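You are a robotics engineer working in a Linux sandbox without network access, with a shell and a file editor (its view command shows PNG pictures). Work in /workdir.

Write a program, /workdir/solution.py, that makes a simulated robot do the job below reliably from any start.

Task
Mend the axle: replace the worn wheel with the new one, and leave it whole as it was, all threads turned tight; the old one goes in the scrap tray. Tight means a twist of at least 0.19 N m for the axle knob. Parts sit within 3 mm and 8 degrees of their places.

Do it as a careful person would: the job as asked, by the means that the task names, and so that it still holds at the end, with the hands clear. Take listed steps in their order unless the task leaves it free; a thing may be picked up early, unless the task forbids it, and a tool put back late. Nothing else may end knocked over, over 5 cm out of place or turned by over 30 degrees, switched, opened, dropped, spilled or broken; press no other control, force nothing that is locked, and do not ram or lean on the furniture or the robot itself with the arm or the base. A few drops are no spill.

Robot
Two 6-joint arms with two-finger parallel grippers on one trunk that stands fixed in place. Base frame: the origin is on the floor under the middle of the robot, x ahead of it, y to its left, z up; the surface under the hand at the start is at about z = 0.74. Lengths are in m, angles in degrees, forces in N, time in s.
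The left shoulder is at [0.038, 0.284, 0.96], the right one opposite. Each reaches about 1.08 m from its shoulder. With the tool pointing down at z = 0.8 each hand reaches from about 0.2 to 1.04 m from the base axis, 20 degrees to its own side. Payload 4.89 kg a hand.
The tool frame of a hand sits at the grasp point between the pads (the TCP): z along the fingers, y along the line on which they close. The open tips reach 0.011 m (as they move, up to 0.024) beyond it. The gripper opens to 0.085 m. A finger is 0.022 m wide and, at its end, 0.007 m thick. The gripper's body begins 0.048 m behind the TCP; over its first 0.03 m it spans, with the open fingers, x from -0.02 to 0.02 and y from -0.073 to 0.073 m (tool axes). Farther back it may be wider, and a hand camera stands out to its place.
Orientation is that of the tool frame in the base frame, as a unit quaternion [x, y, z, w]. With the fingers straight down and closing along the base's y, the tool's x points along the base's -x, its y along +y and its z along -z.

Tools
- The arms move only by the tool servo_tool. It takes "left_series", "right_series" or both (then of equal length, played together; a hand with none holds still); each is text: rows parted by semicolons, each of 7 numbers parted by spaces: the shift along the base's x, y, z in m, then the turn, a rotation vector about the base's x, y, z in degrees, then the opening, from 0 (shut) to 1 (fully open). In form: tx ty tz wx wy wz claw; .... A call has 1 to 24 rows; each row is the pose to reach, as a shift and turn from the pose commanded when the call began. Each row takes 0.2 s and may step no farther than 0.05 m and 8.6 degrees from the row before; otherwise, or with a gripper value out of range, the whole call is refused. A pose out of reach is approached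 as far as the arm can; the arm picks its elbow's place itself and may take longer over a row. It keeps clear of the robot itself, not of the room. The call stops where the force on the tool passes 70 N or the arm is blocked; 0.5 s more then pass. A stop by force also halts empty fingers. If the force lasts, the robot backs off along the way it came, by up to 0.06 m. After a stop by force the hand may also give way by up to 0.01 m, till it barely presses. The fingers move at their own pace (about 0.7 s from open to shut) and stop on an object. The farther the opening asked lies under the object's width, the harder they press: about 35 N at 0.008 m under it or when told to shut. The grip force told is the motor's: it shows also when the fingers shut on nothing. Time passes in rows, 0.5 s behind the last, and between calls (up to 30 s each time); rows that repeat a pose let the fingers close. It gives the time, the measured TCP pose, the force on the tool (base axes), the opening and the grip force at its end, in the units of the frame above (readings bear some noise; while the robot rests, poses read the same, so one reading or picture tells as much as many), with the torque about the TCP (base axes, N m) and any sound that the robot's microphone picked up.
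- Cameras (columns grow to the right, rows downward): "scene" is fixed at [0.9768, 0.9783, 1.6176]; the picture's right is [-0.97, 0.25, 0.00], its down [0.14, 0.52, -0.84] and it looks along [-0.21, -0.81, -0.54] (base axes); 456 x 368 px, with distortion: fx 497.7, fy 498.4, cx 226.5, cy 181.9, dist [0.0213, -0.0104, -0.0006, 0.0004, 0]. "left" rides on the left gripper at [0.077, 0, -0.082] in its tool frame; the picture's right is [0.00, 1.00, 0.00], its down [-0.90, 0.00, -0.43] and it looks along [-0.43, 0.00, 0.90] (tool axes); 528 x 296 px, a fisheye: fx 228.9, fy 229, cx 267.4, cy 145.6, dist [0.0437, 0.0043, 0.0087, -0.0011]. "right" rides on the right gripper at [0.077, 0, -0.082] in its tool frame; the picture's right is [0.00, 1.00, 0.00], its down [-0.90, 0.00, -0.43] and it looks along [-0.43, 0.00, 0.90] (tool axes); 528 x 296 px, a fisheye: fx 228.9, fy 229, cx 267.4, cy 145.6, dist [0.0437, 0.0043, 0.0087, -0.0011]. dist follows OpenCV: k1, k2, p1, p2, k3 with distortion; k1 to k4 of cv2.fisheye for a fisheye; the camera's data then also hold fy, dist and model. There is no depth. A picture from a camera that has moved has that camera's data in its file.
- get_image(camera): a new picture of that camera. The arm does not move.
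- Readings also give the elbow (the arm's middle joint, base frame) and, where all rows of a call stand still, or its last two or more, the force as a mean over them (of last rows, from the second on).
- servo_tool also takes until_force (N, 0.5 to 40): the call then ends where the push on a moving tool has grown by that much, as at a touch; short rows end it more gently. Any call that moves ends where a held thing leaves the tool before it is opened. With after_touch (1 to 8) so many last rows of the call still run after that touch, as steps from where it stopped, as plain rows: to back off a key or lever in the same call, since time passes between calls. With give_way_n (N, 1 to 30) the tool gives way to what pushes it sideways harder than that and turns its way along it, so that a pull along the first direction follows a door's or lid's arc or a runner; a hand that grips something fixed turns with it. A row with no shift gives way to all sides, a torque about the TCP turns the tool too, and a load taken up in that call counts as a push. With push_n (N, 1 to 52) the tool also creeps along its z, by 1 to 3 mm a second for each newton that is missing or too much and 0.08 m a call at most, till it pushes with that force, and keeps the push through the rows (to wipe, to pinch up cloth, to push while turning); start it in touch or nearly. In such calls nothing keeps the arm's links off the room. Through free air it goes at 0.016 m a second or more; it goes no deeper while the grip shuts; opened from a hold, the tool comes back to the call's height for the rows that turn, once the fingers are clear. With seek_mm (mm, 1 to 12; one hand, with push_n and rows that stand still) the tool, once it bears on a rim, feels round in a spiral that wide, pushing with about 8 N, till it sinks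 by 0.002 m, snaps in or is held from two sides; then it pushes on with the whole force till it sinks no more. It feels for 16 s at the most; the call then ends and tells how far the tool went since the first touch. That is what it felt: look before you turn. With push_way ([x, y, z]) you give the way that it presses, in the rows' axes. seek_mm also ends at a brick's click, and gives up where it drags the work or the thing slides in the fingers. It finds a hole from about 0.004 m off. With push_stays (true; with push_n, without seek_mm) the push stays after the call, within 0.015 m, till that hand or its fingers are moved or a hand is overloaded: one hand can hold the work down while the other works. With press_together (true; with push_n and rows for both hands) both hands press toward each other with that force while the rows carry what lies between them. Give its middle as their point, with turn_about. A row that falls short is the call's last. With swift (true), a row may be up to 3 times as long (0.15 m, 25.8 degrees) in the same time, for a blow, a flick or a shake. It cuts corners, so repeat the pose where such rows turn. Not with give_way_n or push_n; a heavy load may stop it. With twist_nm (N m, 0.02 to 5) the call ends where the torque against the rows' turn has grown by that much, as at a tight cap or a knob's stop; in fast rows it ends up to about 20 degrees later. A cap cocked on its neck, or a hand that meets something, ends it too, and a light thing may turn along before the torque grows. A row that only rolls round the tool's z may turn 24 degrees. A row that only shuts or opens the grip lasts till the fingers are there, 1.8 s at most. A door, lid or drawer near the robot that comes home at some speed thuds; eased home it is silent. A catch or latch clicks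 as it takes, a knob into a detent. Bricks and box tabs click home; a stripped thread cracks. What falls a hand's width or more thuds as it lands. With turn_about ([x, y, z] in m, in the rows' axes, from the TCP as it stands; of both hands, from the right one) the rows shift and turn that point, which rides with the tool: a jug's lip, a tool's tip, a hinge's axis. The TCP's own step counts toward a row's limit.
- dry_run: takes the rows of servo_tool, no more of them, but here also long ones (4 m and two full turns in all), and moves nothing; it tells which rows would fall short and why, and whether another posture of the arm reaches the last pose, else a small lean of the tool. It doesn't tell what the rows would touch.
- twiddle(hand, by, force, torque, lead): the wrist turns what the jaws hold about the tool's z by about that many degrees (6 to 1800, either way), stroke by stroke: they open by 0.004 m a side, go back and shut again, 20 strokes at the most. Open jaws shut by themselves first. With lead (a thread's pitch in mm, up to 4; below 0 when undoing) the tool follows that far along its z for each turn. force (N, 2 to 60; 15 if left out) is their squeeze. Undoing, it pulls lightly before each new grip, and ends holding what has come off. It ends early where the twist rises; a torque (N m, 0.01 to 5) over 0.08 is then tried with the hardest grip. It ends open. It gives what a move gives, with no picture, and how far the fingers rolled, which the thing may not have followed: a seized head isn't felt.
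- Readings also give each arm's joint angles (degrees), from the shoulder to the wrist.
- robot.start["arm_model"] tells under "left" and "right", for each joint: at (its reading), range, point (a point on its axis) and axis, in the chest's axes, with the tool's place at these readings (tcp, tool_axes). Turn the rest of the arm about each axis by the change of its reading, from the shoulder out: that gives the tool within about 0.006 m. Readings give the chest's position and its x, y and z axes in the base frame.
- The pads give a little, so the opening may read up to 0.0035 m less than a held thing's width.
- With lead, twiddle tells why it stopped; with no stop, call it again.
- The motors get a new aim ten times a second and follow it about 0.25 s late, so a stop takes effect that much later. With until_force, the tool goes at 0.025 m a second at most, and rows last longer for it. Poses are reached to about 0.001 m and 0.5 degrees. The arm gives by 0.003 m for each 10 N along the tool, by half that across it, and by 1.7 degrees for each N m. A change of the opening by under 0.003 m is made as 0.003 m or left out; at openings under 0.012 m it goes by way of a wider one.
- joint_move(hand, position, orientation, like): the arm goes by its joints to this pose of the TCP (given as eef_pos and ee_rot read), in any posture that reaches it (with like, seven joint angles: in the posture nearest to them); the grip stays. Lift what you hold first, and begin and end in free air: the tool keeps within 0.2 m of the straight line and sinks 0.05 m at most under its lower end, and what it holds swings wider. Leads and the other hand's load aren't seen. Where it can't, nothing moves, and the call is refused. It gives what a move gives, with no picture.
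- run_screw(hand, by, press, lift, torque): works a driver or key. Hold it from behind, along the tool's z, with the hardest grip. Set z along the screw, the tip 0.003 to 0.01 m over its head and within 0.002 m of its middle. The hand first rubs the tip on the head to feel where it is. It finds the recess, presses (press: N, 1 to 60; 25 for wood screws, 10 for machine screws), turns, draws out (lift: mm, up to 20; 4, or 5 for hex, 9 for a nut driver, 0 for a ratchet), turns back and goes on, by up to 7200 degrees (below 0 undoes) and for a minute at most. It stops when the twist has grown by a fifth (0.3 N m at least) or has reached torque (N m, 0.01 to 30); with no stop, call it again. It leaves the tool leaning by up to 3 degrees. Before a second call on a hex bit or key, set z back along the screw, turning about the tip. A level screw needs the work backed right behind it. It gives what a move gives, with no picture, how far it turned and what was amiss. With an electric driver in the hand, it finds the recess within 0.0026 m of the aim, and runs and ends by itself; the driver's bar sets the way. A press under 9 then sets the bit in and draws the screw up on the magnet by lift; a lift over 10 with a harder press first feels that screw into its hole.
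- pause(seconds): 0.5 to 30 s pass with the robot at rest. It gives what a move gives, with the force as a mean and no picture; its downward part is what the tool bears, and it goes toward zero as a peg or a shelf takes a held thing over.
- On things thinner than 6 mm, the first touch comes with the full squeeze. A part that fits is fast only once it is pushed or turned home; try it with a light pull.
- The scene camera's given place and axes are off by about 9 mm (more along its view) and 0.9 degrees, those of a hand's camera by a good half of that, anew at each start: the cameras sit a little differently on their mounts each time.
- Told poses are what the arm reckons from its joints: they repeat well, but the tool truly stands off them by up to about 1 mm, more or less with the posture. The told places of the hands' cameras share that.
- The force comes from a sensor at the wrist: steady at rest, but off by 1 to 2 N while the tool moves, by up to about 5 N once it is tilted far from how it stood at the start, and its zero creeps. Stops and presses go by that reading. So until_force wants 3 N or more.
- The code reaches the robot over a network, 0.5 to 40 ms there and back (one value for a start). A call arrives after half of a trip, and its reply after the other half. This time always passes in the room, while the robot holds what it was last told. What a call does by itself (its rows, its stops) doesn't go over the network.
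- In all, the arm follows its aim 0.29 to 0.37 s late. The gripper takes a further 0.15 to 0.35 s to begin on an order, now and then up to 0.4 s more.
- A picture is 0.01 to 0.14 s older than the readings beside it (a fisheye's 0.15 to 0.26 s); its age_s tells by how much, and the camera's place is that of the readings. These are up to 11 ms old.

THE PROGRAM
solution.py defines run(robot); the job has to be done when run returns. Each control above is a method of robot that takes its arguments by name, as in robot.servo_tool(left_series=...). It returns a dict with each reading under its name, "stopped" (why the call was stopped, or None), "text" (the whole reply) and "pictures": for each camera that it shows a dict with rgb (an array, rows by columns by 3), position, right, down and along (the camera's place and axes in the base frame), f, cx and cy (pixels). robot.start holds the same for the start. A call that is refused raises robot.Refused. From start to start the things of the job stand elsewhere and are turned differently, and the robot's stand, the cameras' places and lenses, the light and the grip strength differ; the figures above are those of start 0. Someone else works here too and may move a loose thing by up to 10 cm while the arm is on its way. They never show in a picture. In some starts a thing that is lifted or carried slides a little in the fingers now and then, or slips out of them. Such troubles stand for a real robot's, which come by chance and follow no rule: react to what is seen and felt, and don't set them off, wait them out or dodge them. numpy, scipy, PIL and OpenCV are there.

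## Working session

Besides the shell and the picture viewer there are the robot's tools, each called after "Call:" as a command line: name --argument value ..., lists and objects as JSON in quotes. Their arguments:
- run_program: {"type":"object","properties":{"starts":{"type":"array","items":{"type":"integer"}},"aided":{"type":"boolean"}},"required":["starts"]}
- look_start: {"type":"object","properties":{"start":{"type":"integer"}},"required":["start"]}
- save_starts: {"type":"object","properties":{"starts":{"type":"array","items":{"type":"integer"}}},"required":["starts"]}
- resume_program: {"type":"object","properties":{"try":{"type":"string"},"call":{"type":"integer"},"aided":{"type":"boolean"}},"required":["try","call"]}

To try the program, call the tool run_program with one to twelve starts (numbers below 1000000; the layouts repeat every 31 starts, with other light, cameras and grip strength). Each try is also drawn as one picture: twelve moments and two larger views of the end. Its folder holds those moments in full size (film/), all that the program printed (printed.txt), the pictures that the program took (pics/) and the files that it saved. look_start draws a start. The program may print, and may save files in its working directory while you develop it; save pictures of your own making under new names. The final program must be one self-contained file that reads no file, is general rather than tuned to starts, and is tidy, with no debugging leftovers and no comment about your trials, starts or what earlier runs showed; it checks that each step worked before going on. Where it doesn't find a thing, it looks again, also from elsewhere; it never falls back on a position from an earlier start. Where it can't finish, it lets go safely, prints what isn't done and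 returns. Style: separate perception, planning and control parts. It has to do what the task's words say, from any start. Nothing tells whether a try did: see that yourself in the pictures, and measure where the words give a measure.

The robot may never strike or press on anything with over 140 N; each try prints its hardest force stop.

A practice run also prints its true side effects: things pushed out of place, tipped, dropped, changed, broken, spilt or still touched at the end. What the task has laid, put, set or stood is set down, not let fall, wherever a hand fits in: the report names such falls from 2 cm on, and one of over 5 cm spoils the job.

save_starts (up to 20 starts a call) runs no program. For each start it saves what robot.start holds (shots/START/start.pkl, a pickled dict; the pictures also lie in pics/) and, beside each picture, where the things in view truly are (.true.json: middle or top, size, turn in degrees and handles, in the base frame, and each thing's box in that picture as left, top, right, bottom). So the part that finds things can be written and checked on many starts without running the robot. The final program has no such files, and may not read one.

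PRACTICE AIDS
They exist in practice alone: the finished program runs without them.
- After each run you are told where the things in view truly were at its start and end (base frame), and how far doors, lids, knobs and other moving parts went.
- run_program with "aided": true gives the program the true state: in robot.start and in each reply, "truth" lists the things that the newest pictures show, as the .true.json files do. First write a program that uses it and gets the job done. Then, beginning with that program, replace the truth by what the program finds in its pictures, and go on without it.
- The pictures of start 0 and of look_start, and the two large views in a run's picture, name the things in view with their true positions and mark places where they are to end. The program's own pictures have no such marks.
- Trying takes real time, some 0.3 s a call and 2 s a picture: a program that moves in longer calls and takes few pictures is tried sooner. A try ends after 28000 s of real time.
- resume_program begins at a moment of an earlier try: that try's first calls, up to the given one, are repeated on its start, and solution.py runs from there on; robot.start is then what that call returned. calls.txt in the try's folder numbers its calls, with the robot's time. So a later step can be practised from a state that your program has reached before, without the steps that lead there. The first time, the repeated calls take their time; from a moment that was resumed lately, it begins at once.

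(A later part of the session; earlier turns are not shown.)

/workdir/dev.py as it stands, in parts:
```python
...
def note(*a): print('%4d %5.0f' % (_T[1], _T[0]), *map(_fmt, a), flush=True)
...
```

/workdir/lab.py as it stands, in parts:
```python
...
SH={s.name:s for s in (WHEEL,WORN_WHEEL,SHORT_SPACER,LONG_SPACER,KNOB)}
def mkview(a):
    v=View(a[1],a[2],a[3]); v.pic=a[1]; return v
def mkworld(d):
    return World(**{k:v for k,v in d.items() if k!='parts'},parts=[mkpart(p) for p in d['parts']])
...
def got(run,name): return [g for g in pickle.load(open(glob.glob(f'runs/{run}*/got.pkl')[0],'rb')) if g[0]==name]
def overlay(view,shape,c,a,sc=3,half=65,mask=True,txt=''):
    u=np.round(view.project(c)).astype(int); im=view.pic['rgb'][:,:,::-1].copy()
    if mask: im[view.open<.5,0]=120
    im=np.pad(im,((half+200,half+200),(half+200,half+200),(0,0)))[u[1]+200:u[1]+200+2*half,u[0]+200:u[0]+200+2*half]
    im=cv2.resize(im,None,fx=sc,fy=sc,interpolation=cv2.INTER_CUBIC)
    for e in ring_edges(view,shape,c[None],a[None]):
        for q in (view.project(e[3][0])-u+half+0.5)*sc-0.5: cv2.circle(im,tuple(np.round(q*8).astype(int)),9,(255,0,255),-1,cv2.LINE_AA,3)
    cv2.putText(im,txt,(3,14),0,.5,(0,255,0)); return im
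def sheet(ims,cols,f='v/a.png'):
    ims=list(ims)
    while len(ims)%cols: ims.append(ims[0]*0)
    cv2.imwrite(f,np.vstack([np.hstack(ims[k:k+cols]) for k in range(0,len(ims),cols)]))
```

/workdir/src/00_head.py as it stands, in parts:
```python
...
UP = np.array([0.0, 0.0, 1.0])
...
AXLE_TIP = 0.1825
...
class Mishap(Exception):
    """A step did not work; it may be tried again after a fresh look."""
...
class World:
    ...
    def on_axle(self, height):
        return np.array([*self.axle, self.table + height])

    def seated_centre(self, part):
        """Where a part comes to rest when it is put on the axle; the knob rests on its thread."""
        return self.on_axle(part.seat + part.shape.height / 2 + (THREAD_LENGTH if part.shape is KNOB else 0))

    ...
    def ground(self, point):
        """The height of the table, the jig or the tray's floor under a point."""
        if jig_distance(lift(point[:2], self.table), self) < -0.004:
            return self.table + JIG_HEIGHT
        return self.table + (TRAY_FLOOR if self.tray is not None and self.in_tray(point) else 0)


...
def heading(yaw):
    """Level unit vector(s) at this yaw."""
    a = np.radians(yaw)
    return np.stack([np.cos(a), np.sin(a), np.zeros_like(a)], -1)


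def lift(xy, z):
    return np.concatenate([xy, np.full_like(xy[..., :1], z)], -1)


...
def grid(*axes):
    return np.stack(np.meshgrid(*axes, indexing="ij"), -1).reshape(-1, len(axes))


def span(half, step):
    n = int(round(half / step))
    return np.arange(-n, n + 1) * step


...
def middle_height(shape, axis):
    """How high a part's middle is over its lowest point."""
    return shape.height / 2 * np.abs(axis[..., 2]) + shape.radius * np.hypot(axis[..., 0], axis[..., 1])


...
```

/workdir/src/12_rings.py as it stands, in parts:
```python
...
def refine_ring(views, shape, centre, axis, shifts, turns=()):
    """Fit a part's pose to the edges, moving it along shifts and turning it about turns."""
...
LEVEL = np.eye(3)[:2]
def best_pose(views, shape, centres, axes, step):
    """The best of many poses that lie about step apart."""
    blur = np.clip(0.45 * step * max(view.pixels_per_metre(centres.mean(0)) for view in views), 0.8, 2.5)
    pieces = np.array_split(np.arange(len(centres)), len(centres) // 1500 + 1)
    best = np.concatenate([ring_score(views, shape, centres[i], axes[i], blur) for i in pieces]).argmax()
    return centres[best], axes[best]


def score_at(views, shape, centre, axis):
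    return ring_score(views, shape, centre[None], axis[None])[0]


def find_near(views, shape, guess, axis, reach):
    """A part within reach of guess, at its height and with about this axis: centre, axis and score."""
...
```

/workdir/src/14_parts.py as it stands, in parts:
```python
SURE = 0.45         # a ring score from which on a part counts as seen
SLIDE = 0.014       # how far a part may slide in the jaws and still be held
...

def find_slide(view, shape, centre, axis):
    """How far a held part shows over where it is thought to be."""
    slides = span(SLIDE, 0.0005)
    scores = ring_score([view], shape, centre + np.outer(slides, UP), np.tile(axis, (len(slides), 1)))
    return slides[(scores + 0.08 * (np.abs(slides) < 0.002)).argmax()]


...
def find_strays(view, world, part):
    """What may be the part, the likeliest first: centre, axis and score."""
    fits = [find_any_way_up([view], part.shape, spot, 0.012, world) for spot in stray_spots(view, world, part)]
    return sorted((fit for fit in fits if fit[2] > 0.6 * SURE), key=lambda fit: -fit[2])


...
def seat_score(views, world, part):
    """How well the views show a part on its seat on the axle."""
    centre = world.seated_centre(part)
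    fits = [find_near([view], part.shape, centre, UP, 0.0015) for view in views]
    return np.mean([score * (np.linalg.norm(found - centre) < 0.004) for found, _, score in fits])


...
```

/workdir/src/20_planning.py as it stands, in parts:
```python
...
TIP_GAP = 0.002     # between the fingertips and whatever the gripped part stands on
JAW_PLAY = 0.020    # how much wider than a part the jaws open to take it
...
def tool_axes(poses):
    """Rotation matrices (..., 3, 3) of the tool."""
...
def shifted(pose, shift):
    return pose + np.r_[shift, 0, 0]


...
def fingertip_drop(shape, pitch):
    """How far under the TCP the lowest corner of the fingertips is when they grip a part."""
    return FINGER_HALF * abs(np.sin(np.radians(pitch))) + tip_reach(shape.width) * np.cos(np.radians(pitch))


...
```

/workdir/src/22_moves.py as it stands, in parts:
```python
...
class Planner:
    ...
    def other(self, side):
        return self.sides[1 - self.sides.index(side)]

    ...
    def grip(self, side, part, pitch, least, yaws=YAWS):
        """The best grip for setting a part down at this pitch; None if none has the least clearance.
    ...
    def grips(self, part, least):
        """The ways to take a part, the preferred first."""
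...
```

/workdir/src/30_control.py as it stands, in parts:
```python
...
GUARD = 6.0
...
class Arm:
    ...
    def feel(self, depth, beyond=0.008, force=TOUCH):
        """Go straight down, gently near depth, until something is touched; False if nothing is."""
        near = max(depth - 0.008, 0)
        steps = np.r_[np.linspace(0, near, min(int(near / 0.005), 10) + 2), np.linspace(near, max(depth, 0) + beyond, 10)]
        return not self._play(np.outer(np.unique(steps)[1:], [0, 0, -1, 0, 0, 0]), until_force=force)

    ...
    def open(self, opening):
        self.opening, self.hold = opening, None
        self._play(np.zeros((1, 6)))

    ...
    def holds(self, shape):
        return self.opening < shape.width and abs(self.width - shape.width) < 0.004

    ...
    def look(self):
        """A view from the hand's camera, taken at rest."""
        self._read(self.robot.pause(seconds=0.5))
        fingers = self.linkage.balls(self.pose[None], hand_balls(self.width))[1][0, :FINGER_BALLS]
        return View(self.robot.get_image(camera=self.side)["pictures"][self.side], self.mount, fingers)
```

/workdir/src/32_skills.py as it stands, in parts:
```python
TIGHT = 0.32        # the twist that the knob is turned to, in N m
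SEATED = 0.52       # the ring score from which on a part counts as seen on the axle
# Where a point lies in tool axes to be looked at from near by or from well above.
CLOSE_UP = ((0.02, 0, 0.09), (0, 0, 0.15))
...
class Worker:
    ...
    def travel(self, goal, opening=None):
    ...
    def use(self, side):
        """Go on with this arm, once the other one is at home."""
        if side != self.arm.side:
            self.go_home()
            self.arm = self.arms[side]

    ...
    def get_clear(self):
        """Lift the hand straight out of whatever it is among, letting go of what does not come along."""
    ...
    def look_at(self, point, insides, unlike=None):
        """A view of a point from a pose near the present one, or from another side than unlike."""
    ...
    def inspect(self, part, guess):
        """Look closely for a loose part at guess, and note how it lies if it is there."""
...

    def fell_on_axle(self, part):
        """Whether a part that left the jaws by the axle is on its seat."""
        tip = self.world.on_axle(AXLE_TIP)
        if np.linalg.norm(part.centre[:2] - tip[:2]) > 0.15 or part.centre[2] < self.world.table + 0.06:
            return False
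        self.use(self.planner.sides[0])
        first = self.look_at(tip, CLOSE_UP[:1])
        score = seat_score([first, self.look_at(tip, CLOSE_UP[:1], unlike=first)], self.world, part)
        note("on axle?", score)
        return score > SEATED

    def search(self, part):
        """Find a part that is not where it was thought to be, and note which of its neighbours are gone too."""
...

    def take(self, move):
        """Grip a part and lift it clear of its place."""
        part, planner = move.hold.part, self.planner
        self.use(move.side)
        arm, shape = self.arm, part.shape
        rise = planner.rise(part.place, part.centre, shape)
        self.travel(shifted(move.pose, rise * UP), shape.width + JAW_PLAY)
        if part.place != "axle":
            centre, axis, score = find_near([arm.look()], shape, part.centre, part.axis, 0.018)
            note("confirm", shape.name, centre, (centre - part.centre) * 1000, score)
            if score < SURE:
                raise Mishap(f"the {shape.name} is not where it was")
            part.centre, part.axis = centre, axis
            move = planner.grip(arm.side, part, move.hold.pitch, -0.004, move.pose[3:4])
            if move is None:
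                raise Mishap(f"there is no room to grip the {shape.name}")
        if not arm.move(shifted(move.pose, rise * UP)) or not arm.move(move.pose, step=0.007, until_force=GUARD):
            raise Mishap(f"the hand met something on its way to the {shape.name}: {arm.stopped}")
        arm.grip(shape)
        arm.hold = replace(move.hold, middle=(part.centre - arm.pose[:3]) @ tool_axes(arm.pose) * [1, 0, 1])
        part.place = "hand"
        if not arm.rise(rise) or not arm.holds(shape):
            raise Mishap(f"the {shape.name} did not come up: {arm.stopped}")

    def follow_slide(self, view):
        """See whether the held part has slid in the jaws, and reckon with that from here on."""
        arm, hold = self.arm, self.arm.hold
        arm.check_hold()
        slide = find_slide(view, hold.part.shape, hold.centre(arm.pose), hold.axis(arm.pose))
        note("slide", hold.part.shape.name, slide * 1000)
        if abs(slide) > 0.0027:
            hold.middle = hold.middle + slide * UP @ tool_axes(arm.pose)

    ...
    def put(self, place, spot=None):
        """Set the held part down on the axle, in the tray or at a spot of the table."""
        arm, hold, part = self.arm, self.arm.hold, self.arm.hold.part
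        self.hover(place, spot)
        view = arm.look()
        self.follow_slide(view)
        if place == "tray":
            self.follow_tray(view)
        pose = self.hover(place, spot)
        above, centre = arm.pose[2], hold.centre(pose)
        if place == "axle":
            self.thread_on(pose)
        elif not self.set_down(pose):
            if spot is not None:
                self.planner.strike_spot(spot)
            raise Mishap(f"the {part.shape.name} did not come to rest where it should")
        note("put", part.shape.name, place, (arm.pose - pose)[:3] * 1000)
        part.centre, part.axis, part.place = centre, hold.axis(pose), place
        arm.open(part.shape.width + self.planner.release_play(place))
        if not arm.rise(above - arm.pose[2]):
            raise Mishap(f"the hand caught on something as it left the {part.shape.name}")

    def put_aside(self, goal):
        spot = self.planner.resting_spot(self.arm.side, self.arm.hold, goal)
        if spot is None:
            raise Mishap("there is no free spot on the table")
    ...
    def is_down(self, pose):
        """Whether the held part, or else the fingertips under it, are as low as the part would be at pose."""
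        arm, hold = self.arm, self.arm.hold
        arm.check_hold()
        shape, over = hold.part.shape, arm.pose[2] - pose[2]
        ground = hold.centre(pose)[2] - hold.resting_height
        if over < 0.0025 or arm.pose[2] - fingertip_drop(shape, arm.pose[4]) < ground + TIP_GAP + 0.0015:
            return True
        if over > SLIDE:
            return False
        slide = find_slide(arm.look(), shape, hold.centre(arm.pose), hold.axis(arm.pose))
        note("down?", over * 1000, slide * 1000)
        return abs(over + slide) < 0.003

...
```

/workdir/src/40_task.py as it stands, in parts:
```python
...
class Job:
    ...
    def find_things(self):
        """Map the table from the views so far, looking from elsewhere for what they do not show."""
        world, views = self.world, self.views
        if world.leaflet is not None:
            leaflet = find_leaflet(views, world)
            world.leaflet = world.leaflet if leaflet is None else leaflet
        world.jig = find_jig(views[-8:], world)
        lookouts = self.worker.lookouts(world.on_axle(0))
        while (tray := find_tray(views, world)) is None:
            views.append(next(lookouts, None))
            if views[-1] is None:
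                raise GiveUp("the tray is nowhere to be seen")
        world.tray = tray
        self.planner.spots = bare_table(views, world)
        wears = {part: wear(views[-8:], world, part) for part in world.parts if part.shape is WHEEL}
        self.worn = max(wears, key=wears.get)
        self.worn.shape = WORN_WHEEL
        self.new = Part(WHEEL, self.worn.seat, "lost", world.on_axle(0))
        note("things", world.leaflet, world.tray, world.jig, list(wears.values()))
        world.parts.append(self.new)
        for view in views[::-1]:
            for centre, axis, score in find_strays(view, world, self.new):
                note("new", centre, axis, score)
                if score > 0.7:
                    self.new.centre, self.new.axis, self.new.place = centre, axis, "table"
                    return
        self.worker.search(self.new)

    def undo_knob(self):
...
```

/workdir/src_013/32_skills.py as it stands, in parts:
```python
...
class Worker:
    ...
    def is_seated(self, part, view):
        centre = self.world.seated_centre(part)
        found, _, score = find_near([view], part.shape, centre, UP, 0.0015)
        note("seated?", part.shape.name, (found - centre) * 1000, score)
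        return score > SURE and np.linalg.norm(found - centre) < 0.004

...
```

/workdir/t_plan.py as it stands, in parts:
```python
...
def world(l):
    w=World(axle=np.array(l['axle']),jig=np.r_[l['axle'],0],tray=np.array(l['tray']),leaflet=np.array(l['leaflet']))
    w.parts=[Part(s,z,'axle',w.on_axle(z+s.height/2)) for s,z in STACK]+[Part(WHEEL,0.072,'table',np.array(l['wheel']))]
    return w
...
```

```bash
cd /workdir && cat src/20_planning.py
```

```text
# ======================================================================================
# Planning
# ======================================================================================
# A pose is (x, y, z, yaw, pitch) of the TCP. The jaws always close along a level line. At
# pitch 0 the fingers point down; at a positive pitch they lean toward the yaw's heading,
# with the camera on their underside.

FULL_OPENING = 0.085
FINGER_HALF = 0.011
CAMERA = np.array([0.077, 0, -0.082])
SLANT = 35.0        # the pitch at which the axle passes the palm
TIP_GAP = 0.002     # between the fingertips and whatever the gripped part stands on
JAW_PLAY = 0.020    # how much wider than a part the jaws open to take it
LEAFLET_BERTH = 0.02
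AMPLE = 0.022       # a clearance beyond which more is no better
HOVER = 0.05        # from how high over a grip the hand comes straight down
YAWS = np.arange(-180.0, 180, 7.5)


def tool_axes(poses):
    """Rotation matrices (..., 3, 3) of the tool."""
    poses = np.asarray(poses, float)
    ahead, left = heading(poses[..., 3]), heading(poses[..., 3] + 90)
    pitch = np.radians(poses[..., 4:5])
    z = np.sin(pitch) * ahead - np.cos(pitch) * UP
    return np.stack([np.cross(left, z), left, z], -1)


def shifted(pose, shift):
    return pose + np.r_[shift, 0, 0]


def tip_reach(opening):
    """How far the fingertips reach beyond the TCP: they swing forward as they close."""
    return np.sqrt(0.0575 ** 2 - (opening / 2 - 0.0055) ** 2) - 0.033


def hand_balls(opening):
    """Balls (x, y, z, radius) in tool axes that cover the hand; the fingers' come first."""
    tip, y = tip_reach(opening), opening / 2
    finger = [(x, y + 0.004, tip - 0.005, 0.005) for x in (-0.006, 0.006)]
    finger += [(x, y + 0.006, tip - 0.017, 0.007) for x in (-0.005, 0.005)]
    finger += [(0, y + 0.010, tip - 0.033, 0.014), (0, y + 0.016, tip - 0.052, 0.018),
               (0, 0.04 + 0.45 * y, -0.06, 0.019), (0, 0.02, -0.068, 0.022), (0, 0.045, -0.085, 0.022)]
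    finger = np.array(finger)
    body = [(0, 0, -0.105, 0.045), (0, 0, -0.145, 0.047), (-0.052, 0, -0.118, 0.03),
            (0.083, 0, -0.094, 0.025), (0.055, 0, -0.112, 0.016)]
    return np.vstack([finger, finger * [1, -1, 1, 1], body])


FINGER_BALLS = 18


def fingertip_drop(shape, pitch):
    """How far under the TCP the lowest corner of the fingertips is when they grip a part."""
    return FINGER_HALF * abs(np.sin(np.radians(pitch))) + tip_reach(shape.width) * np.cos(np.radians(pitch))


def good_grip(shape, pitch):
    """Where the middle of an upright part lies in tool axes when it is well gripped at this pitch."""
    sin, cos = np.sin(np.radians(abs(pitch))), np.cos(np.radians(pitch))
    ahead = np.sign(pitch) * (tip_reach(shape.width) * sin - FINGER_HALF * cos + 0.003)
    up = shape.height / 2 - TIP_GAP - fingertip_drop(shape, pitch)
    return np.array([ahead, 0, up]) @ tool_axes([0, 0, 0, 0, pitch])


def poses_around(point, inside, yaws, pitch):
    """For each yaw, the pose at which a point lies at inside, in tool axes."""
    poses = grid([0.0], [0.0], [0.0], np.atleast_1d(yaws), [pitch])
    poses[:, :3] = point - tool_axes(poses) @ inside
    return poses


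def line(start, end):
    """Poses close together from start to end; both may be stacks of poses."""
    change = np.abs(end - start).reshape(-1, 5).max(0)
    return np.linspace(start, end, int(max(np.linalg.norm(change[:3]) / 0.012, change[3:].max() / 5)) + 2)


class Linkage:
    """Inverse kinematics of one arm in its elbow-up posture."""

    def __init__(self, start, side):
        model = start["arm_model"][side]
        point = np.array(model["point"]) + start["chest position"]
        normal = np.array(model["axis"][1])
        flat = point - np.outer(point @ normal, normal)
        self.base = point[0]
        self.home = np.array([0.45, 1.3 * self.base[1], NOMINAL_TABLE + 0.41, 0, 0])
        self.upper, self.fore = np.linalg.norm(flat[[3, 4]] - flat[[1, 3]], axis=1)
        self.wrist = abs((point[6] - point[5]) @ model["axis"][5])
        self.shoulder_offset, self.wrist_offset = (point[[1, 5]] - self.base) @ normal
        self.tool = (np.array(model["tcp"]) - model["point"][5]) @ np.array(model["tool_axes"][2])

    def bearing(self, point):
        """The heading of the arm's plane with the wrist at this point."""
        d = point - self.base
        distance = np.maximum(np.hypot(d[..., 0], d[..., 1]), 0.15)
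        return np.degrees(np.arctan2(d[..., 1], d[..., 0]) - np.arcsin(self.wrist_offset / distance))

    def unwound(self, poses):
        """The same poses with each yaw written within half a turn of the arm's own heading."""
        poses = np.array(poses, float)
        middle = self.bearing(poses[..., :3] - self.tool * tool_axes(poses)[..., 2])
        poses[..., 3] = middle + (poses[..., 3] - middle + 180) % 360 - 180
        return poses

    def balls(self, poses, hand):
        """For poses (N, 5): the reach to spare and the balls of the hand and the arm."""
        centres = poses[:, None, :3] + np.einsum("nij,kj->nki", tool_axes(poses), hand[:, :3])
        radii = np.broadcast_to(hand[:, 3:], centres[..., :1].shape)
        spare, arm = self._solve(poses)
        return spare, np.concatenate([np.concatenate([centres, radii], -1), arm], 1)

    def _solve(self, poses):
        axes = tool_axes(poses)
        z = axes[..., 2]
        wrist = poses[:, :3] - self.tool * z
        bearing = self.bearing(wrist)
        out, normal = heading(bearing), heading(bearing + 90)
        link = unit(np.cross(z, normal))
        corner = wrist - self.wrist * link
        r, h = ((corner - self.base) * out).sum(1), corner[:, 2] - self.base[2]
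        stretch = np.hypot(r, h)
        lean = np.arctan2(h, r) + np.arccos(np.clip(
            (self.upper ** 2 + stretch ** 2 - self.fore ** 2) / (2 * self.upper * stretch), -1, 1))
        elbow = self.base + self.upper * (np.cos(lean)[:, None] * out + np.sin(lean)[:, None] * UP)
        joint = corner - self.wrist_offset * normal
        spare = np.min([4 * (self.upper + self.fore - 0.003 - stretch), r - 0.25,
                        0.93 - np.abs((z * normal).sum(1)),
                        np.arccos(np.clip((axes[..., 0] * link).sum(1), -1, 1)) - np.radians(12)], 0)
        inward = self.shoulder_offset * normal
        capsules = ((self.base + inward, elbow + inward, 0.07, 4), (elbow, joint, 0.05, 10),
                    (joint + 0.15 * (joint - corner), corner, 0.055, 4),
                    (corner - 0.02 * link, wrist + 0.02 * link, 0.055, 4), (wrist - 0.02 * z, wrist + 0.06 * z, 0.05, 3))
        balls = [lift(np.linspace(a, b, n, axis=1), radius) for a, b, radius, n in capsules]
        return spare, np.concatenate(balls, 1)


@dataclass
class Hold:
    """A part in the jaws: its middle and its axis in tool axes, and the pitch at which it is set down."""
    part: Part
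    middle: np.ndarray
    top: np.ndarray
    pitch: float

    def centre(self, pose):
        return pose[:3] + tool_axes(pose) @ self.middle

    def axis(self, pose):
        return tool_axes(pose) @ self.top

    @property
    def resting_axis(self):
        return self.axis([0, 0, 0, 0, self.pitch])

    @property
    def resting_height(self):
        return middle_height(self.part.shape, self.resting_axis)


class Room:
    """Clearance of one arm's poses among the things of the world.

    beside holds the other arm's balls. hold is a part that is carried; target is a part that
    the hand is meant to touch, and at_axle says that it is meant to straddle the axle.
    """

    def __init__(self, world, linkage, beside, opening, hold=None, target=None, at_axle=False):
        self.world, self.linkage, self.at_axle = world, linkage, at_axle
        self.beside = beside[beside[:, 3] > 0.02]
        self.hand = hand_balls(opening)
        if hold is not None:
            shape = hold.part.shape
            self.hand = np.vstack([self.hand, np.r_[hold.middle, np.hypot(shape.radius, shape.height / 2)]])
        self.parts = world.loose_parts(but=target) + [p for p in world.parts if p.place == "axle" and not at_axle]

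    def clearance(self, poses):
        """The least gap or reach to spare at each pose (..., 5)."""
        world = self.world
        spare, balls = self.linkage.balls(poses.reshape(-1, 5), self.hand)
        points, radii = balls[..., :3], balls[..., 3]
        over_table = points[..., 2] - world.table
        over_table[:, :FINGER_BALLS] += 0.03
        gaps = [over_table, jig_distance(points, world)]
        if world.leaflet is not None:
            gaps.append(leaflet_distance(points, world) - LEAFLET_BERTH)
        if world.tray is not None:
            gaps.append(tray_distance(points, world, hollow=True))
        if not self.at_axle:
            gaps.append(cylinder_distance(points, world.on_axle(AXLE_TIP / 2), UP, AXLE_RADIUS, AXLE_TIP))
        gaps += [cylinder_distance(points, p.centre, p.axis, p.shape.radius, p.shape.height) for p in self.parts]
        near = box_distance(self.beside[:, :3], points.min((0, 1)), points.max((0, 1))) < 0.25
        gaps += [np.linalg.norm(points - ball[:3], axis=-1) - ball[3] - 0.02 for ball in self.beside[near]]
        return np.minimum(spare, (np.min(gaps, 0) - radii).min(1)).reshape(poses.shape[:-1])

    def best(self, poses, rise, least):
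        """Of poses that are reached straight down from rise above, the best; None if none has the least clearance."""
        poses = self.linkage.unwound(poses)
        poses = poses[self.clearance(poses) >= least]
        if not len(poses):
            return None
        gaps = self.clearance(line(poses, shifted(poses, rise * UP))).min(0)
        wrung = np.abs(poses[:, 3] - self.linkage.bearing(poses[:, :3]))
        best = (np.minimum(gaps, AMPLE) - 1e-5 * wrung).argmax()
        return poses[best] if gaps[best] >= least else None

    def route(self, start, goal):
        """Poses to pass on the way from start to goal, the goal last; None if there is no way."""
        ends = np.array([start, goal])
        tight = self.clearance(ends) - 0.003

        def free(poses):
            away = np.linalg.norm(poses[:, None, :3] - ends[:, :3], axis=-1)
            return self.clearance(poses) >= np.minimum((tight + 0.08 * away).min(1), AMPLE)

        if free(line(start, goal)).all():
            return [goal]
        random = np.random.default_rng(0)
        corners = np.vstack([ends, self.linkage.home])
        strewn = random.dirichlet([0.4, 0.4, 0.3], 1500) @ corners
        strewn += random.uniform([-0.15, -0.15, 0, -50, -15], [0.15, 0.15, 0.25, 50, 15], strewn.shape)
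        strewn[:, 4] = np.clip(strewn[:, 4], corners[:, 4].min(), corners[:, 4].max())
        raised = [np.r_[pose[:2], ends[:, 2].max() + rise, pose[3:]] for rise in (0.01, 0.06, 0.15) for pose in ends]
        path = join_trees(start, goal, np.vstack([raised, strewn]), free)
        return None if path is None else shortened(shortened(path[::-1], free)[::-1], free)[1:]


def join_trees(start, goal, aims, free):
    """Grow a tree of free ways from either end toward the aims until the two meet; the way found, or None."""
    def grow(tree, aim):
        way = min(tree, key=lambda way: np.linalg.norm((way[-1] - aim) * [1, 1, 1, 0.001, 0.001]))
        poses = line(way[-1], aim)
        reached = np.append(free(poses), False).argmin()
        tree += [way + [poses[k]] for k in range(reached - 1, 0, -6)[::-1]]
        return (tree[-1] if reached > 1 else way), reached == len(poses)

    trees = [[start]], [[goal]]
    for aim, first in product(aims, (0, 1)):
        way, _ = grow(trees[first], aim)
        back, met = grow(trees[1 - first], way[-1])
        if met:
            return (way + back[::-1])[::1 - 2 * first]
    return None


def shortened(path, free):
    """The same way with its corners cut wherever that is free."""
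    poses = np.vstack([line(a, b)[:0:-3][::-1] for a, b in zip(path, path[1:])])
    short, passed = [path[0]], -1
    while passed < len(poses) - 1:
        passed = next((k for k in range(len(poses) - 1, passed, -1) if free(line(short[-1], poses[k])).all()), passed + 1)
        short.append(poses[passed])
    return short
```

```bash
cd /workdir && cat src/22_moves.py; cat lab.py dbg.py rp.py; ls runs
```

```text
@dataclass
class Move:
    """One arm grips a part at pose and takes it to place; spot is where, if that is the table."""
    side: str
    pose: np.ndarray
    hold: Hold
    place: str = None
    spot: np.ndarray = None


class Planner:
    """Chooses arms, grips, viewpoints and resting places. The arm that is not at work is at home."""

    def __init__(self, world, start):
        self.world = world
        self.linkages = {side: Linkage(start, side) for side in ("left", "right")}
        self.sides = list(self.linkages)    # the arm that works at the axle comes first
        self.spots = np.empty((0, 3))

    def other(self, side):
        return self.sides[1 - self.sides.index(side)]

    def room(self, side, opening, **options):
        other = self.linkages[self.other(side)]
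        beside = other.balls(other.home[None], hand_balls(FULL_OPENING))[1][0]
        return Room(self.world, self.linkages[side], beside, opening, **options)

    def choose_main_arm(self):
        """Put the arm first that can reach down the axle from the most sides."""
        def ways(side):
            poses = poses_around(self.world.on_axle(0.08), good_grip(WHEEL, SLANT), YAWS, SLANT)
            room = self.room(side, FULL_OPENING, at_axle=True)
            return np.sum(room.clearance(line(poses, shifted(poses, 0.14 * UP))).min(0) > 0.01)

        self.sides = sorted(self.sides, key=lambda side: -ways(side) - 6 * (self.linkages[side].base[1] * self.world.axle[1] > 0))

    def rise(self, place, centre, shape):
        """How far over its grip the hand is clear of a part's place."""
        if place == "axle":
            return self.world.table + AXLE_TIP + 0.035 - (centre[2] - shape.height / 2)
        return HOVER + (0.02 if place == "tray" else 0)

    @staticmethod
    def axle_pitches(part):
        if part.shape is KNOB:
            return (0.0,)
        return (0.0, SLANT) if AXLE_TIP - part.seat < 0.05 else (SLANT,)

    def grip(self, side, part, pitch, least, yaws=YAWS):
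        """The best grip for setting a part down at this pitch; None if none has the least clearance.

        At pitch 0 the part stays as it is. At the others a part that lies or leans is set
        down upright, and one that is upside down is set on its rim.
        """
        shape, axis = part.shape, part.axis
        overturned = axis[2] < -0.4
        lean = 0.0 if part.upright else np.sign(pitch) * (np.degrees(np.arccos(axis[2])) - 90 * overturned)
        if abs(axis[2]) < 0.99:
            either_way = pitch == 0 or abs(axis[2]) < 0.1 and not shape.boss
            yaws = np.degrees(np.arctan2(axis[1], axis[0])) + 180 * ((pitch < 0) + np.arange(1 + either_way))
        poses = poses_around(part.centre, good_grip(shape, pitch), yaws, pitch - lean)
        lowest = part.centre[2] - middle_height(shape, axis) + TIP_GAP + fingertip_drop(shape, pitch - lean)
        poses[:, 2] = np.maximum(poses[:, 2], lowest)
        room = self.room(side, shape.width + JAW_PLAY, target=part, at_axle=part.place == "axle")
        pose = room.best(poses, self.rise(part.place, part.centre, shape), least)
        if pose is None:
            return None
        ends_upright = part.upright or pitch != 0 and not overturned
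        top = UP @ tool_axes([0, 0, 0, 0, pitch]) if ends_upright else axis @ tool_axes(pose)
        return Move(side, pose, Hold(part, (part.centre - pose[:3]) @ tool_axes(pose), top, pitch))

    def grips(self, part, least):
        """The ways to take a part, the preferred first."""
        if part.place == "axle":
            options = product(self.sides[:1], self.axle_pitches(part))
        elif part.upright:
            options = product(self.sides, (0.0, SLANT, 20.0, -SLANT))
        else:
            options = [*product(self.sides, (SLANT, 41.0, -49.0, -55.0)), *product(self.sides, (0.0,))]
        return list(filter(None, (self.grip(side, part, pitch, least) for side, pitch in options)))

    def release(self, side, hold, place, spot=None):
        """The pose at which a held part comes to rest at its place, or None."""
        world, shape = self.world, hold.part.shape
        if place == "axle":
            centres = [world.seated_centre(hold.part)]
        elif place == "tray":
            centres = placed(grid([0, -0.02, 0.02], [0, -0.012, 0.012], [shape.height / 2]),
                             world.tray, world.table + TRAY_FLOOR)
        else:
            centres = [spot + hold.resting_height * UP]
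        room = self.room(side, shape.width + self.release_play(place), target=hold.part, at_axle=place == "axle")
        poses = np.vstack([poses_around(centre, hold.middle, YAWS, hold.pitch) for centre in centres])
        return room.best(poses, self.rise(place, centres[0], shape), 0.002 if place == "tray" else 0.012)

    @staticmethod
    def release_play(place):
        return 0.007 if place == "tray" else JAW_PLAY

    def direct_move(self, grips, goal):
        for move in grips:
            if goal == "axle" and (move.side != self.sides[0] or move.hold.pitch not in self.axle_pitches(move.hold.part)):
                continue
            if move.hold.resting_axis[2] > 0.99 and self.release(move.side, move.hold, goal) is not None:
                return replace(move, place=goal)
        return None

    def resting_spot(self, side, hold, goal):
        """A free spot of the table that this arm reaches and from which the part can go on to goal."""
        world, spots = self.world, self.spots
        room = np.min([np.linalg.norm(spots[:, :2] - part.centre[:2], axis=1) - part.shape.radius
                       for part in world.loose_parts(but=hold.part)] + [np.ones(len(spots))], 0)
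        room = np.min([room, tray_distance(spots, world), jig_distance(spots, world)], 0)
        if world.leaflet is not None:
            room = np.minimum(room, leaflet_distance(spots, world))
        goal = "axle" if goal == "table" else goal
        aim = world.axle if goal == "axle" else (world.axle + world.tray[:2]) / 2
        stretch = np.linalg.norm(spots[:, :2] - self.linkages[side].base[:2], axis=1)
        cost = np.linalg.norm(spots[:, :2] - aim, axis=1) + 3 * np.maximum(0.085 - room, 0) + np.maximum(stretch - 0.72, 0)
        for index in np.argsort(cost):
            pose = self.release(side, hold, "table", spots[index]) if room[index] > 0.05 else None
            if pose is None:
                continue
            rested = replace(hold.part, place="table", centre=hold.centre(pose), axis=hold.axis(pose))
            outlook = copy(self)
            outlook.world = replace(world, parts=[part for part in world.parts if part is not hold.part] + [rested])
            grips = outlook.grips(rested, 0.015 if rested.upright else 0.01)
            if outlook.direct_move(grips, goal) if rested.upright else any(move.hold.pitch for move in grips):
                return spots[index]
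        return None

    def strike_spot(self, spot):
        self.spots = self.spots[np.linalg.norm(self.spots - spot, axis=1) > 0.06]

    def next_move(self, part, goal):
        """The move that takes a part to goal, or else to a spot of the table on its way there."""
        for least in (0.008, -0.002):
            grips = self.grips(part, least)
            move = None if goal == "table" else self.direct_move(grips, goal)
            if move is not None:
                return move
            for move in grips:
                spot = self.resting_spot(move.side, move.hold, goal)
                if spot is not None:
                    return replace(move, place="table", spot=spot)
        raise Mishap(f"no arm has a way to move the {part.shape.name}")

    def viewpoints(self, side, point, insides, pitches, least):
        """Free poses from which the hand's camera sees a point, having it at one of insides in tool axes."""
        poses = np.vstack([poses_around(point, np.array(inside), YAWS[::2], pitch)
                           for inside, pitch in product(insides, pitches)])
        poses = self.linkages[side].unwound(poses)
        poses = poses[self.room(side, FULL_OPENING).clearance(poses) > least]
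        return poses[in_sight(poses[:, :3] + tool_axes(poses) @ CAMERA, point, self.world)]

    def calibration_poses(self, side, point, count):
        """The viewpoints of a point that together tell the most about the camera's mount."""
        poses = self.viewpoints(side, point, ((0, 0, 0.065), (0.04, 0.06, 0.15), (0.04, -0.06, 0.15)), (0, 30), 0.03)
        if len(poses) < count:
            raise Mishap("there is no room to look from several sides")
        rows = [sight_rows(axes, (point - pose[:3]) @ axes - CAMERA)[1] for pose, axes in zip(poses, tool_axes(poses))]
        gains = np.einsum("nki,nkj->nij", rows, rows)
        known, chosen = np.eye(9), []
        for _ in range(count):
            chosen.append(np.linalg.slogdet(known + gains)[1].argmax())
            known = known + gains[chosen[-1]]
        return sorted(poses[chosen], key=lambda pose: pose[3])

    def stroke(self, side, pose):
        """The least and the greatest yaw of the longest free roll at a pose over the knob."""
        yaws = self.linkages[side].bearing(pose[:3]) + span(160, 5)
        room = self.room(side, KNOB.width + JAW_PLAY, at_axle=True)
        free = room.clearance(grid(*pose[:3, None], yaws, [0.0])) > 0.012
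        runs = np.split(np.arange(len(yaws)), np.flatnonzero(np.diff(free)) + 1)
        run = max(runs, key=lambda indices: free[indices].sum())
        if free[run].sum() < 8:
            raise Mishap("there is no room to turn the knob")
        return yaws[run[0]], yaws[run[-1]]


import pickle,glob,time,sys
exec(''.join(open(f).read() for f in sorted(glob.glob('src/[012]*.py'))))
np.set_printoptions(precision=4,suppress=True,linewidth=200)
SH={s.name:s for s in (WHEEL,WORN_WHEEL,SHORT_SPACER,LONG_SPACER,KNOB)}
def mkview(a):
    v=View(a[1],a[2],a[3]); v.pic=a[1]; return v
def mkworld(d):
    return World(**{k:v for k,v in d.items() if k!='parts'},parts=[mkpart(p) for p in d['parts']])
def mkpart(p): return Part(SH[p['shape']],p['seat'],p['place'],p['centre'],p['axis'])
def got(run,name): return [g for g in pickle.load(open(glob.glob(f'runs/{run}*/got.pkl')[0],'rb')) if g[0]==name]
def overlay(view,shape,c,a,sc=3,half=65,mask=True,txt=''):
    u=np.round(view.project(c)).astype(int); im=view.pic['rgb'][:,:,::-1].copy()
    if mask: im[view.open<.5,0]=120
    im=np.pad(im,((half+200,half+200),(half+200,half+200),(0,0)))[u[1]+200:u[1]+200+2*half,u[0]+200:u[0]+200+2*half]
    im=cv2.resize(im,None,fx=sc,fy=sc,interpolation=cv2.INTER_CUBIC)
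    for e in ring_edges(view,shape,c[None],a[None]):
        for q in (view.project(e[3][0])-u+half+0.5)*sc-0.5: cv2.circle(im,tuple(np.round(q*8).astype(int)),9,(255,0,255),-1,cv2.LINE_AA,3)
    cv2.putText(im,txt,(3,14),0,.5,(0,255,0)); return im
def sheet(ims,cols,f='v/a.png'):
    ims=list(ims)
    while len(ims)%cols: ims.append(ims[0]*0)
    cv2.imwrite(f,np.vstack([np.hstack(ims[k:k+cols]) for k in range(0,len(ims),cols)]))
"""replay a run with its own solution.py until a function is called for the n-th time at/after a call; returns namespace and self"""
import pickle,sys,io,contextlib,types
class Stop(BaseException): pass
def until(run,cls,name,call,src=None):
    m=types.ModuleType('sol'); sys.modules['sol']=m; ns=m.__dict__
    exec(src or open(f'runs/{run}/solution.py').read(),ns)
    old=pickle.load(open(f'runs/{run}/log.pkl','rb')); got=[]
    f=getattr(ns[cls],name)
    def g(*a,**k):
        if ns['_T'][1]>=call: got.append(a); raise Stop()
        return f(*a,**k)
    setattr(ns[cls],name,g)
    r=ns['_Recorder'](None,old,len(old)-1)
    with contextlib.redirect_stdout(io.StringIO()):
        try: ns['_run'](r)
        except Stop: pass
    setattr(ns[cls],name,f)
    return ns,got[0]
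"""replay a run offline with its own solution.py; collect the arguments of chosen functions"""
import pickle,sys,io,contextlib,copy
def replay(run,hooks=(),upto=None,quiet=True,src=None):
    ns={'__name__':'sol'}; import types,sys
    m=types.ModuleType('sol'); sys.modules['sol']=m; ns=m.__dict__
    exec(src or open(f'runs/{run}/solution.py').read(),ns)
    old=pickle.load(open(f'runs/{run}/log.pkl','rb')); got=[]
    V=ns['View']; init=V.__init__
    def vinit(s,p,mount=None,fingers=None): init(s,p,mount,fingers); s.raw=(p,fingers); 
    V.__init__=vinit
    rem=V.remount
    def vrem(s,mount): rem(s,mount); s.mnt=mount
    V.remount=vrem
    def plain(a):
        if isinstance(a,V): return ('view',a.raw[0],a.mnt,a.raw[1])
        if isinstance(a,list): return [plain(x) for x in a]
        if isinstance(a,ns['Shape']): return a.name
        if isinstance(a,ns['World']): return {k:copy.deepcopy(v) for k,v in vars(a).items() if k!='parts'}|{'parts':[plain(p) for p in a.parts]}
        if isinstance(a,ns['Part']): return dict(shape=a.shape.name,seat=a.seat,place=a.place,centre=a.centre.copy(),axis=a.axis.copy())
        return copy.deepcopy(a)
    for h in hooks:
        def wrap(f,h=h):
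            def g(*a,**k):
                args=[plain(x) for x in a]; r=f(*a,**k); got.append((h,ns['_T'][1],args,copy.deepcopy(r))); return r
            return g
        ns[h]=wrap(ns[h])
    r=ns['_Recorder'](None,old,upto or len(old)-1)
    with contextlib.redirect_stdout(io.StringIO() if quiet else sys.stdout):
        try: ns['_run'](r)
        except AttributeError as e:
            if 'NoneType' not in str(e): raise
    return got
if __name__=='__main__':
    for run in sys.argv[1:]:
        got=replay(run,('find_slide','find_tray','find_near','find_strays','find_any_way_up'))
        pickle.dump(got,open(f'runs/{run}/got.pkl','wb')); print(run,len(got))
003_start5
004_start5
005_start5
006_start5
007_start5
008_start5
009_start5
010_start5
011_start5
012_start5
013_start39
013_start52
013_start54
014_start52
015_start52
016_start62
016_start63
016_start64
016_start65
016_start66
016_start67
016_start68
016_start69
016_start70
016_start71
016_start72
016_start73
```

```bash
cd /workdir && cat > t72.py <<'E'
from lab import *
G=got('016_start72','find_any_way_up')
ims=[]
for g in G[:14]:
    h,call,args,res=g
    views=[mkview(a) for a in args[0]]; shape=SH[args[1]]; guess=args[2]; world=mkworld(args[4])
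    print(call,shape.name,guess,args[3],'->',res[0],res[1],round(res[2],3), views[0].position, views[0].fisheye)
    if res[2]>0.4:
        spots = guess + lift(grid(span(args[3], 0.002), span(args[3], 0.002)), 0)
        for axes in (UP[None], heading(np.arange(0.0, 180, 15))):
            centres = np.repeat(spots, len(axes), 0)
            centres[:, 2] = world.ground(guess) + middle_height(shape, axes[0])
            centre, axis = best_pose(views, shape, centres, np.tile(axes, (len(spots), 1)), 0.002)
            centre, axis = refine_ring(views, shape, centre, axis, LEVEL, UP)
            s=score_at(views, shape, centre, axis)
            print('    ',centre,axis,s)
            ims.append(overlay(views[0],shape,centre,axis,sc=5,half=35,txt='%.2f'%s))
sheet(ims,4)
E
python3 t72.py; grep -n "new \|confirm\|things" runs/016_start72/printed.txt | head -20; ls runs/016_start72
```

```text
31 wheel [0.495 0.005 0.749] 0.012 -> [0.4944 0.0044 0.7656] [0.7558 0.6548 0.    ] 0.704 [0.7751 0.2478 1.1119] True
     [ 0.4824 -0.0061  0.749 ] [0. 0. 1.] 0.6351678503903642
     [0.4944 0.0044 0.7656] [0.7558 0.6548 0.    ] 0.7033396263156688
7:  31    48 things [1.006 0.135 -94] [0.667 -0.123 81] [0.6497 0.151 0] (-2.6, 1.828, -3.258, -3.595)
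8:  31    48 new [0.4944 0.0044 0.7656] [0.7558 0.6548 0] 0.7036
40: 155   317 confirm wheel [0.4834 -0.0074 0.7656] [-11.03 -11.78 0] 0.4938
47: 175   358 confirm long spacer [0.6524 0.3015 0.754] [2.63 0.4619 0] 0.9449
52: 193   394 confirm wheel [0.7775 0.1832 0.749] [2.812 7.21 0] 0.8332
57: 211   428 confirm short spacer [0.7497 0.2764 0.747] [-0.0688 0.371 0] 0.9571
62: 228   458 confirm wheel [0.5246 0.2269 0.749] [-0.175 0.9356 0] 0.9523
69: 248   496 confirm knob [0.5254 0.1265 0.7485] [0.6701 0.5002 0] 0.978
calls.txt
film
film.png
got.pkl
log.pkl
pics
printed.txt
solution.py
```

View /workdir/v/a.png

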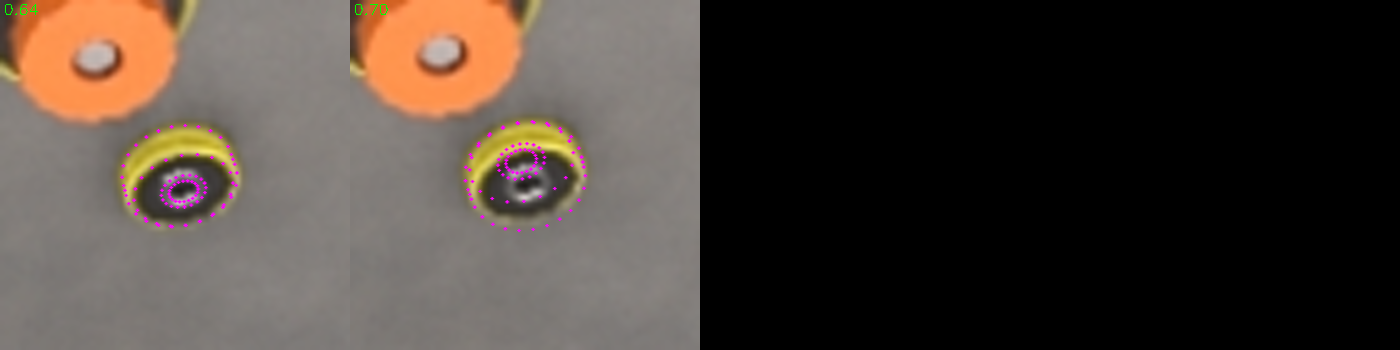

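```bash
cd /workdir && rm -rf src_016 && cp -r src src_016 && python3 - <<'E'
import re
def sub(f,a,b):
    s=open(f).read(); assert s.count(a)==1,(f,a,s.count(a)); open(f,'w').write(s.replace(a,b))
S='src/32_skills.py'; T='src/40_task.py'; P='src/14_parts.py'
sub(P,'''def find_slide(view''','''def find_again(view, part):
    """A loose part's centre and axis, or None; the farther from its place, the better it has to show."""
    centre, axis, score = find_near([view], part.shape, part.centre, part.axis, 0.018)
    note("confirm", part.shape.name, centre, (centre - part.centre) * 1000, score)
    least = SURE * (0.8 if np.linalg.norm(centre - part.centre) < 0.004 else 1.35)
    return (centre, axis) if score > least else None


def find_slide(view''')
sub(S,'SEATED = 0.52 ','SEATED = 0.55 ')
sub(S,'''    def fell_on_axle(self, part):
        """Whether a part that left the jaws by the axle is on its seat."""
        tip = self.world.on_axle(AXLE_TIP)
        if np.linalg.norm(part.centre[:2] - tip[:2]) > 0.15 or part.centre[2] < self.world.table + 0.06:
            return False
        self.use(self.planner.sides[0])
        first = self.look_at(tip, CLOSE_UP[:1])
        score = seat_score([first, self.look_at(tip, CLOSE_UP[:1], unlike=first)], self.world, part)
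        note("on axle?", score)
        return score > SEATED
''','''    def is_seated(self, part, views):
        """Whether a part is on its seat on the axle, as the views show or, failing that, as the jaws feel."""
        note("seated?", part.shape.name, seat_score(views, self.world, part))
        if seat_score(views, self.world, part) > SEATED:
            return True
        felt = False
        seated = replace(part, place="axle", centre=self.world.seated_centre(part), axis=UP)
        for move in self.planner.grips(seated, -0.002)[:1]:
            with suppress(Mishap):
                self.grasp(move)
                felt = True
            self.arm.open(part.shape.width + JAW_PLAY)
            self.get_clear()
        note("felt", felt)
        return felt

    def fell_on_axle(self, part):
        """Whether a part that left the jaws by the axle has slid down to its seat."""
        world, tip = self.world, self.world.on_axle(AXLE_TIP)
        if (np.linalg.norm(part.centre[:2] - tip[:2]) > 0.15 or part.centre[2] < world.table + 0.06
                or any(other.place == "axle" and other.seat >= part.seat for other in world.parts)):
            return False
        self.use(self.planner.sides[0])
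        first = self.look_at(tip, CLOSE_UP[:1])
        return self.is_seated(part, [first, self.look_at(tip, CLOSE_UP[:1], unlike=first)])
''')
s=open(S).read()
a=s.index('    def take(self, move):'); b=s.index('    def follow_slide(')
s=s[:a]+'''    def grasp(self, move):
        """Come down on a part, looking first whether a loose one is still there, and grip it."""
        part, planner = move.hold.part, self.planner
        self.use(move.side)
        arm, shape = self.arm, part.shape
        over = planner.rise(part.place, part.centre, shape) * UP
        self.travel(shifted(move.pose, over), shape.width + JAW_PLAY)
        if part.place != "axle":
            found = find_again(arm.look(), part)
            if found is None:
                raise Mishap(f"the {shape.name} is not where it was")
            part.centre, part.axis = found
            move = planner.grip(arm.side, part, move.hold.pitch, -0.004, move.pose[3:4])
            if move is None:
                raise Mishap(f"there is no room to grip the {shape.name}")
        if not arm.move(shifted(move.pose, over)) or not arm.move(move.pose, step=0.007, until_force=GUARD):
            raise Mishap(f"the hand met something on its way to the {shape.name}: {arm.stopped}")
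        arm.grip(shape)
        arm.hold = replace(move.hold, middle=(part.centre - arm.pose[:3]) @ tool_axes(arm.pose) * [1, 0, 1])

    def take(self, move):
        """Grip a part and lift it clear of its place."""
        part = move.hold.part
        self.grasp(move)
        rise = self.planner.rise(part.place, part.centre, part.shape)
        part.place = "hand"
        if not self.arm.rise(rise) or not self.arm.holds(part.shape):
            raise Mishap(f"the {part.shape.name} did not come up: {self.arm.stopped}")

'''+s[b:]
open(S,'w').write(s)
sub(S,'''            raise Mishap(f"the hand caught on something as it left the {part.shape.name}")
''','''            raise Mishap(f"the hand caught on something as it left the {part.shape.name}")
        if place == "axle" and not self.is_seated(part, [arm.look()]):
            part.place = "lost"
            raise Mishap(f"the {part.shape.name} has not stayed on the axle")
''')
sub(S,'''        if over < 0.0025 or arm.pose[2] - fingertip_drop(shape, arm.pose[4]) < ground + TIP_GAP + 0.0015:
            return True
        if over > SLIDE:
            return False
''','''        if abs(over) < 0.0025 or -0.002 < arm.pose[2] - fingertip_drop(shape, arm.pose[4]) - ground < TIP_GAP + 0.0015:
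            return True
        if abs(over) > SLIDE:
            return False
''')
sub(T,'''        for view in views[::-1]:
            for centre, axis, score in find_strays(view, world, self.new):
                note("new", centre, axis, score)
                if score > 0.7:
                    self.new.centre, self.new.axis, self.new.place = centre, axis, "table"
                    return
        self.worker.search(self.new)
''','''        likely = (fit[0] for view in views[::-1] for fit in find_strays(view, world, self.new) if fit[2] > 1.3 * SURE)
        self.new.centre = next(likely, self.new.centre)
        with suppress(OutOfReach):
            if self.worker.inspect(self.new, self.new.centre):
                return
        self.worker.search(self.new)
''')
E
grep -n "self.new = Part" -A3 src/40_task.py; grep -h " put \| thread \|down?" runs/016_start*/printed.txt | awk '{print}' | grep " put " | sed 's/.*put//' | sort | awk -F'[][]' '{split($2,a," "); k=$1; n[k]++; if(!(k in mn)||a[3]<mn[k])mn[k]=a[3]; if(!(k in mx)||a[3]>mx[k])mx[k]=a[3]} END{for(k in n) print k,n[k],mn[k],mx[k]}'
```

```text
89:        self.new = Part(WHEEL, self.worn.seat, "lost", world.on_axle(0))
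90-        note("things", world.leaflet, world.tray, world.jig, list(wears.values()))
91-        world.parts.append(self.new)
92-        likely = (fit[0] for view in views[::-1] for fit in find_strays(view, world, self.new) if fit[2] > 1.3 * SURE)
 short spacer table  12 -2.9 0.7015
 worn wheel tray  12 -0.2003 1.021
 knob table  12 -0.6 -0.1023
 long spacer axle  12 -14.24 0.1027
 short spacer axle  12 -14.1 0
 worn wheel table  4 -0.1131 0.891
 wheel table  26 -1.733 0.8002
 long spacer table  12 -0.4567 0.1884
 wheel axle  36 -18.3 4.457
 knob axle  12 -0.2993 0.3997
```

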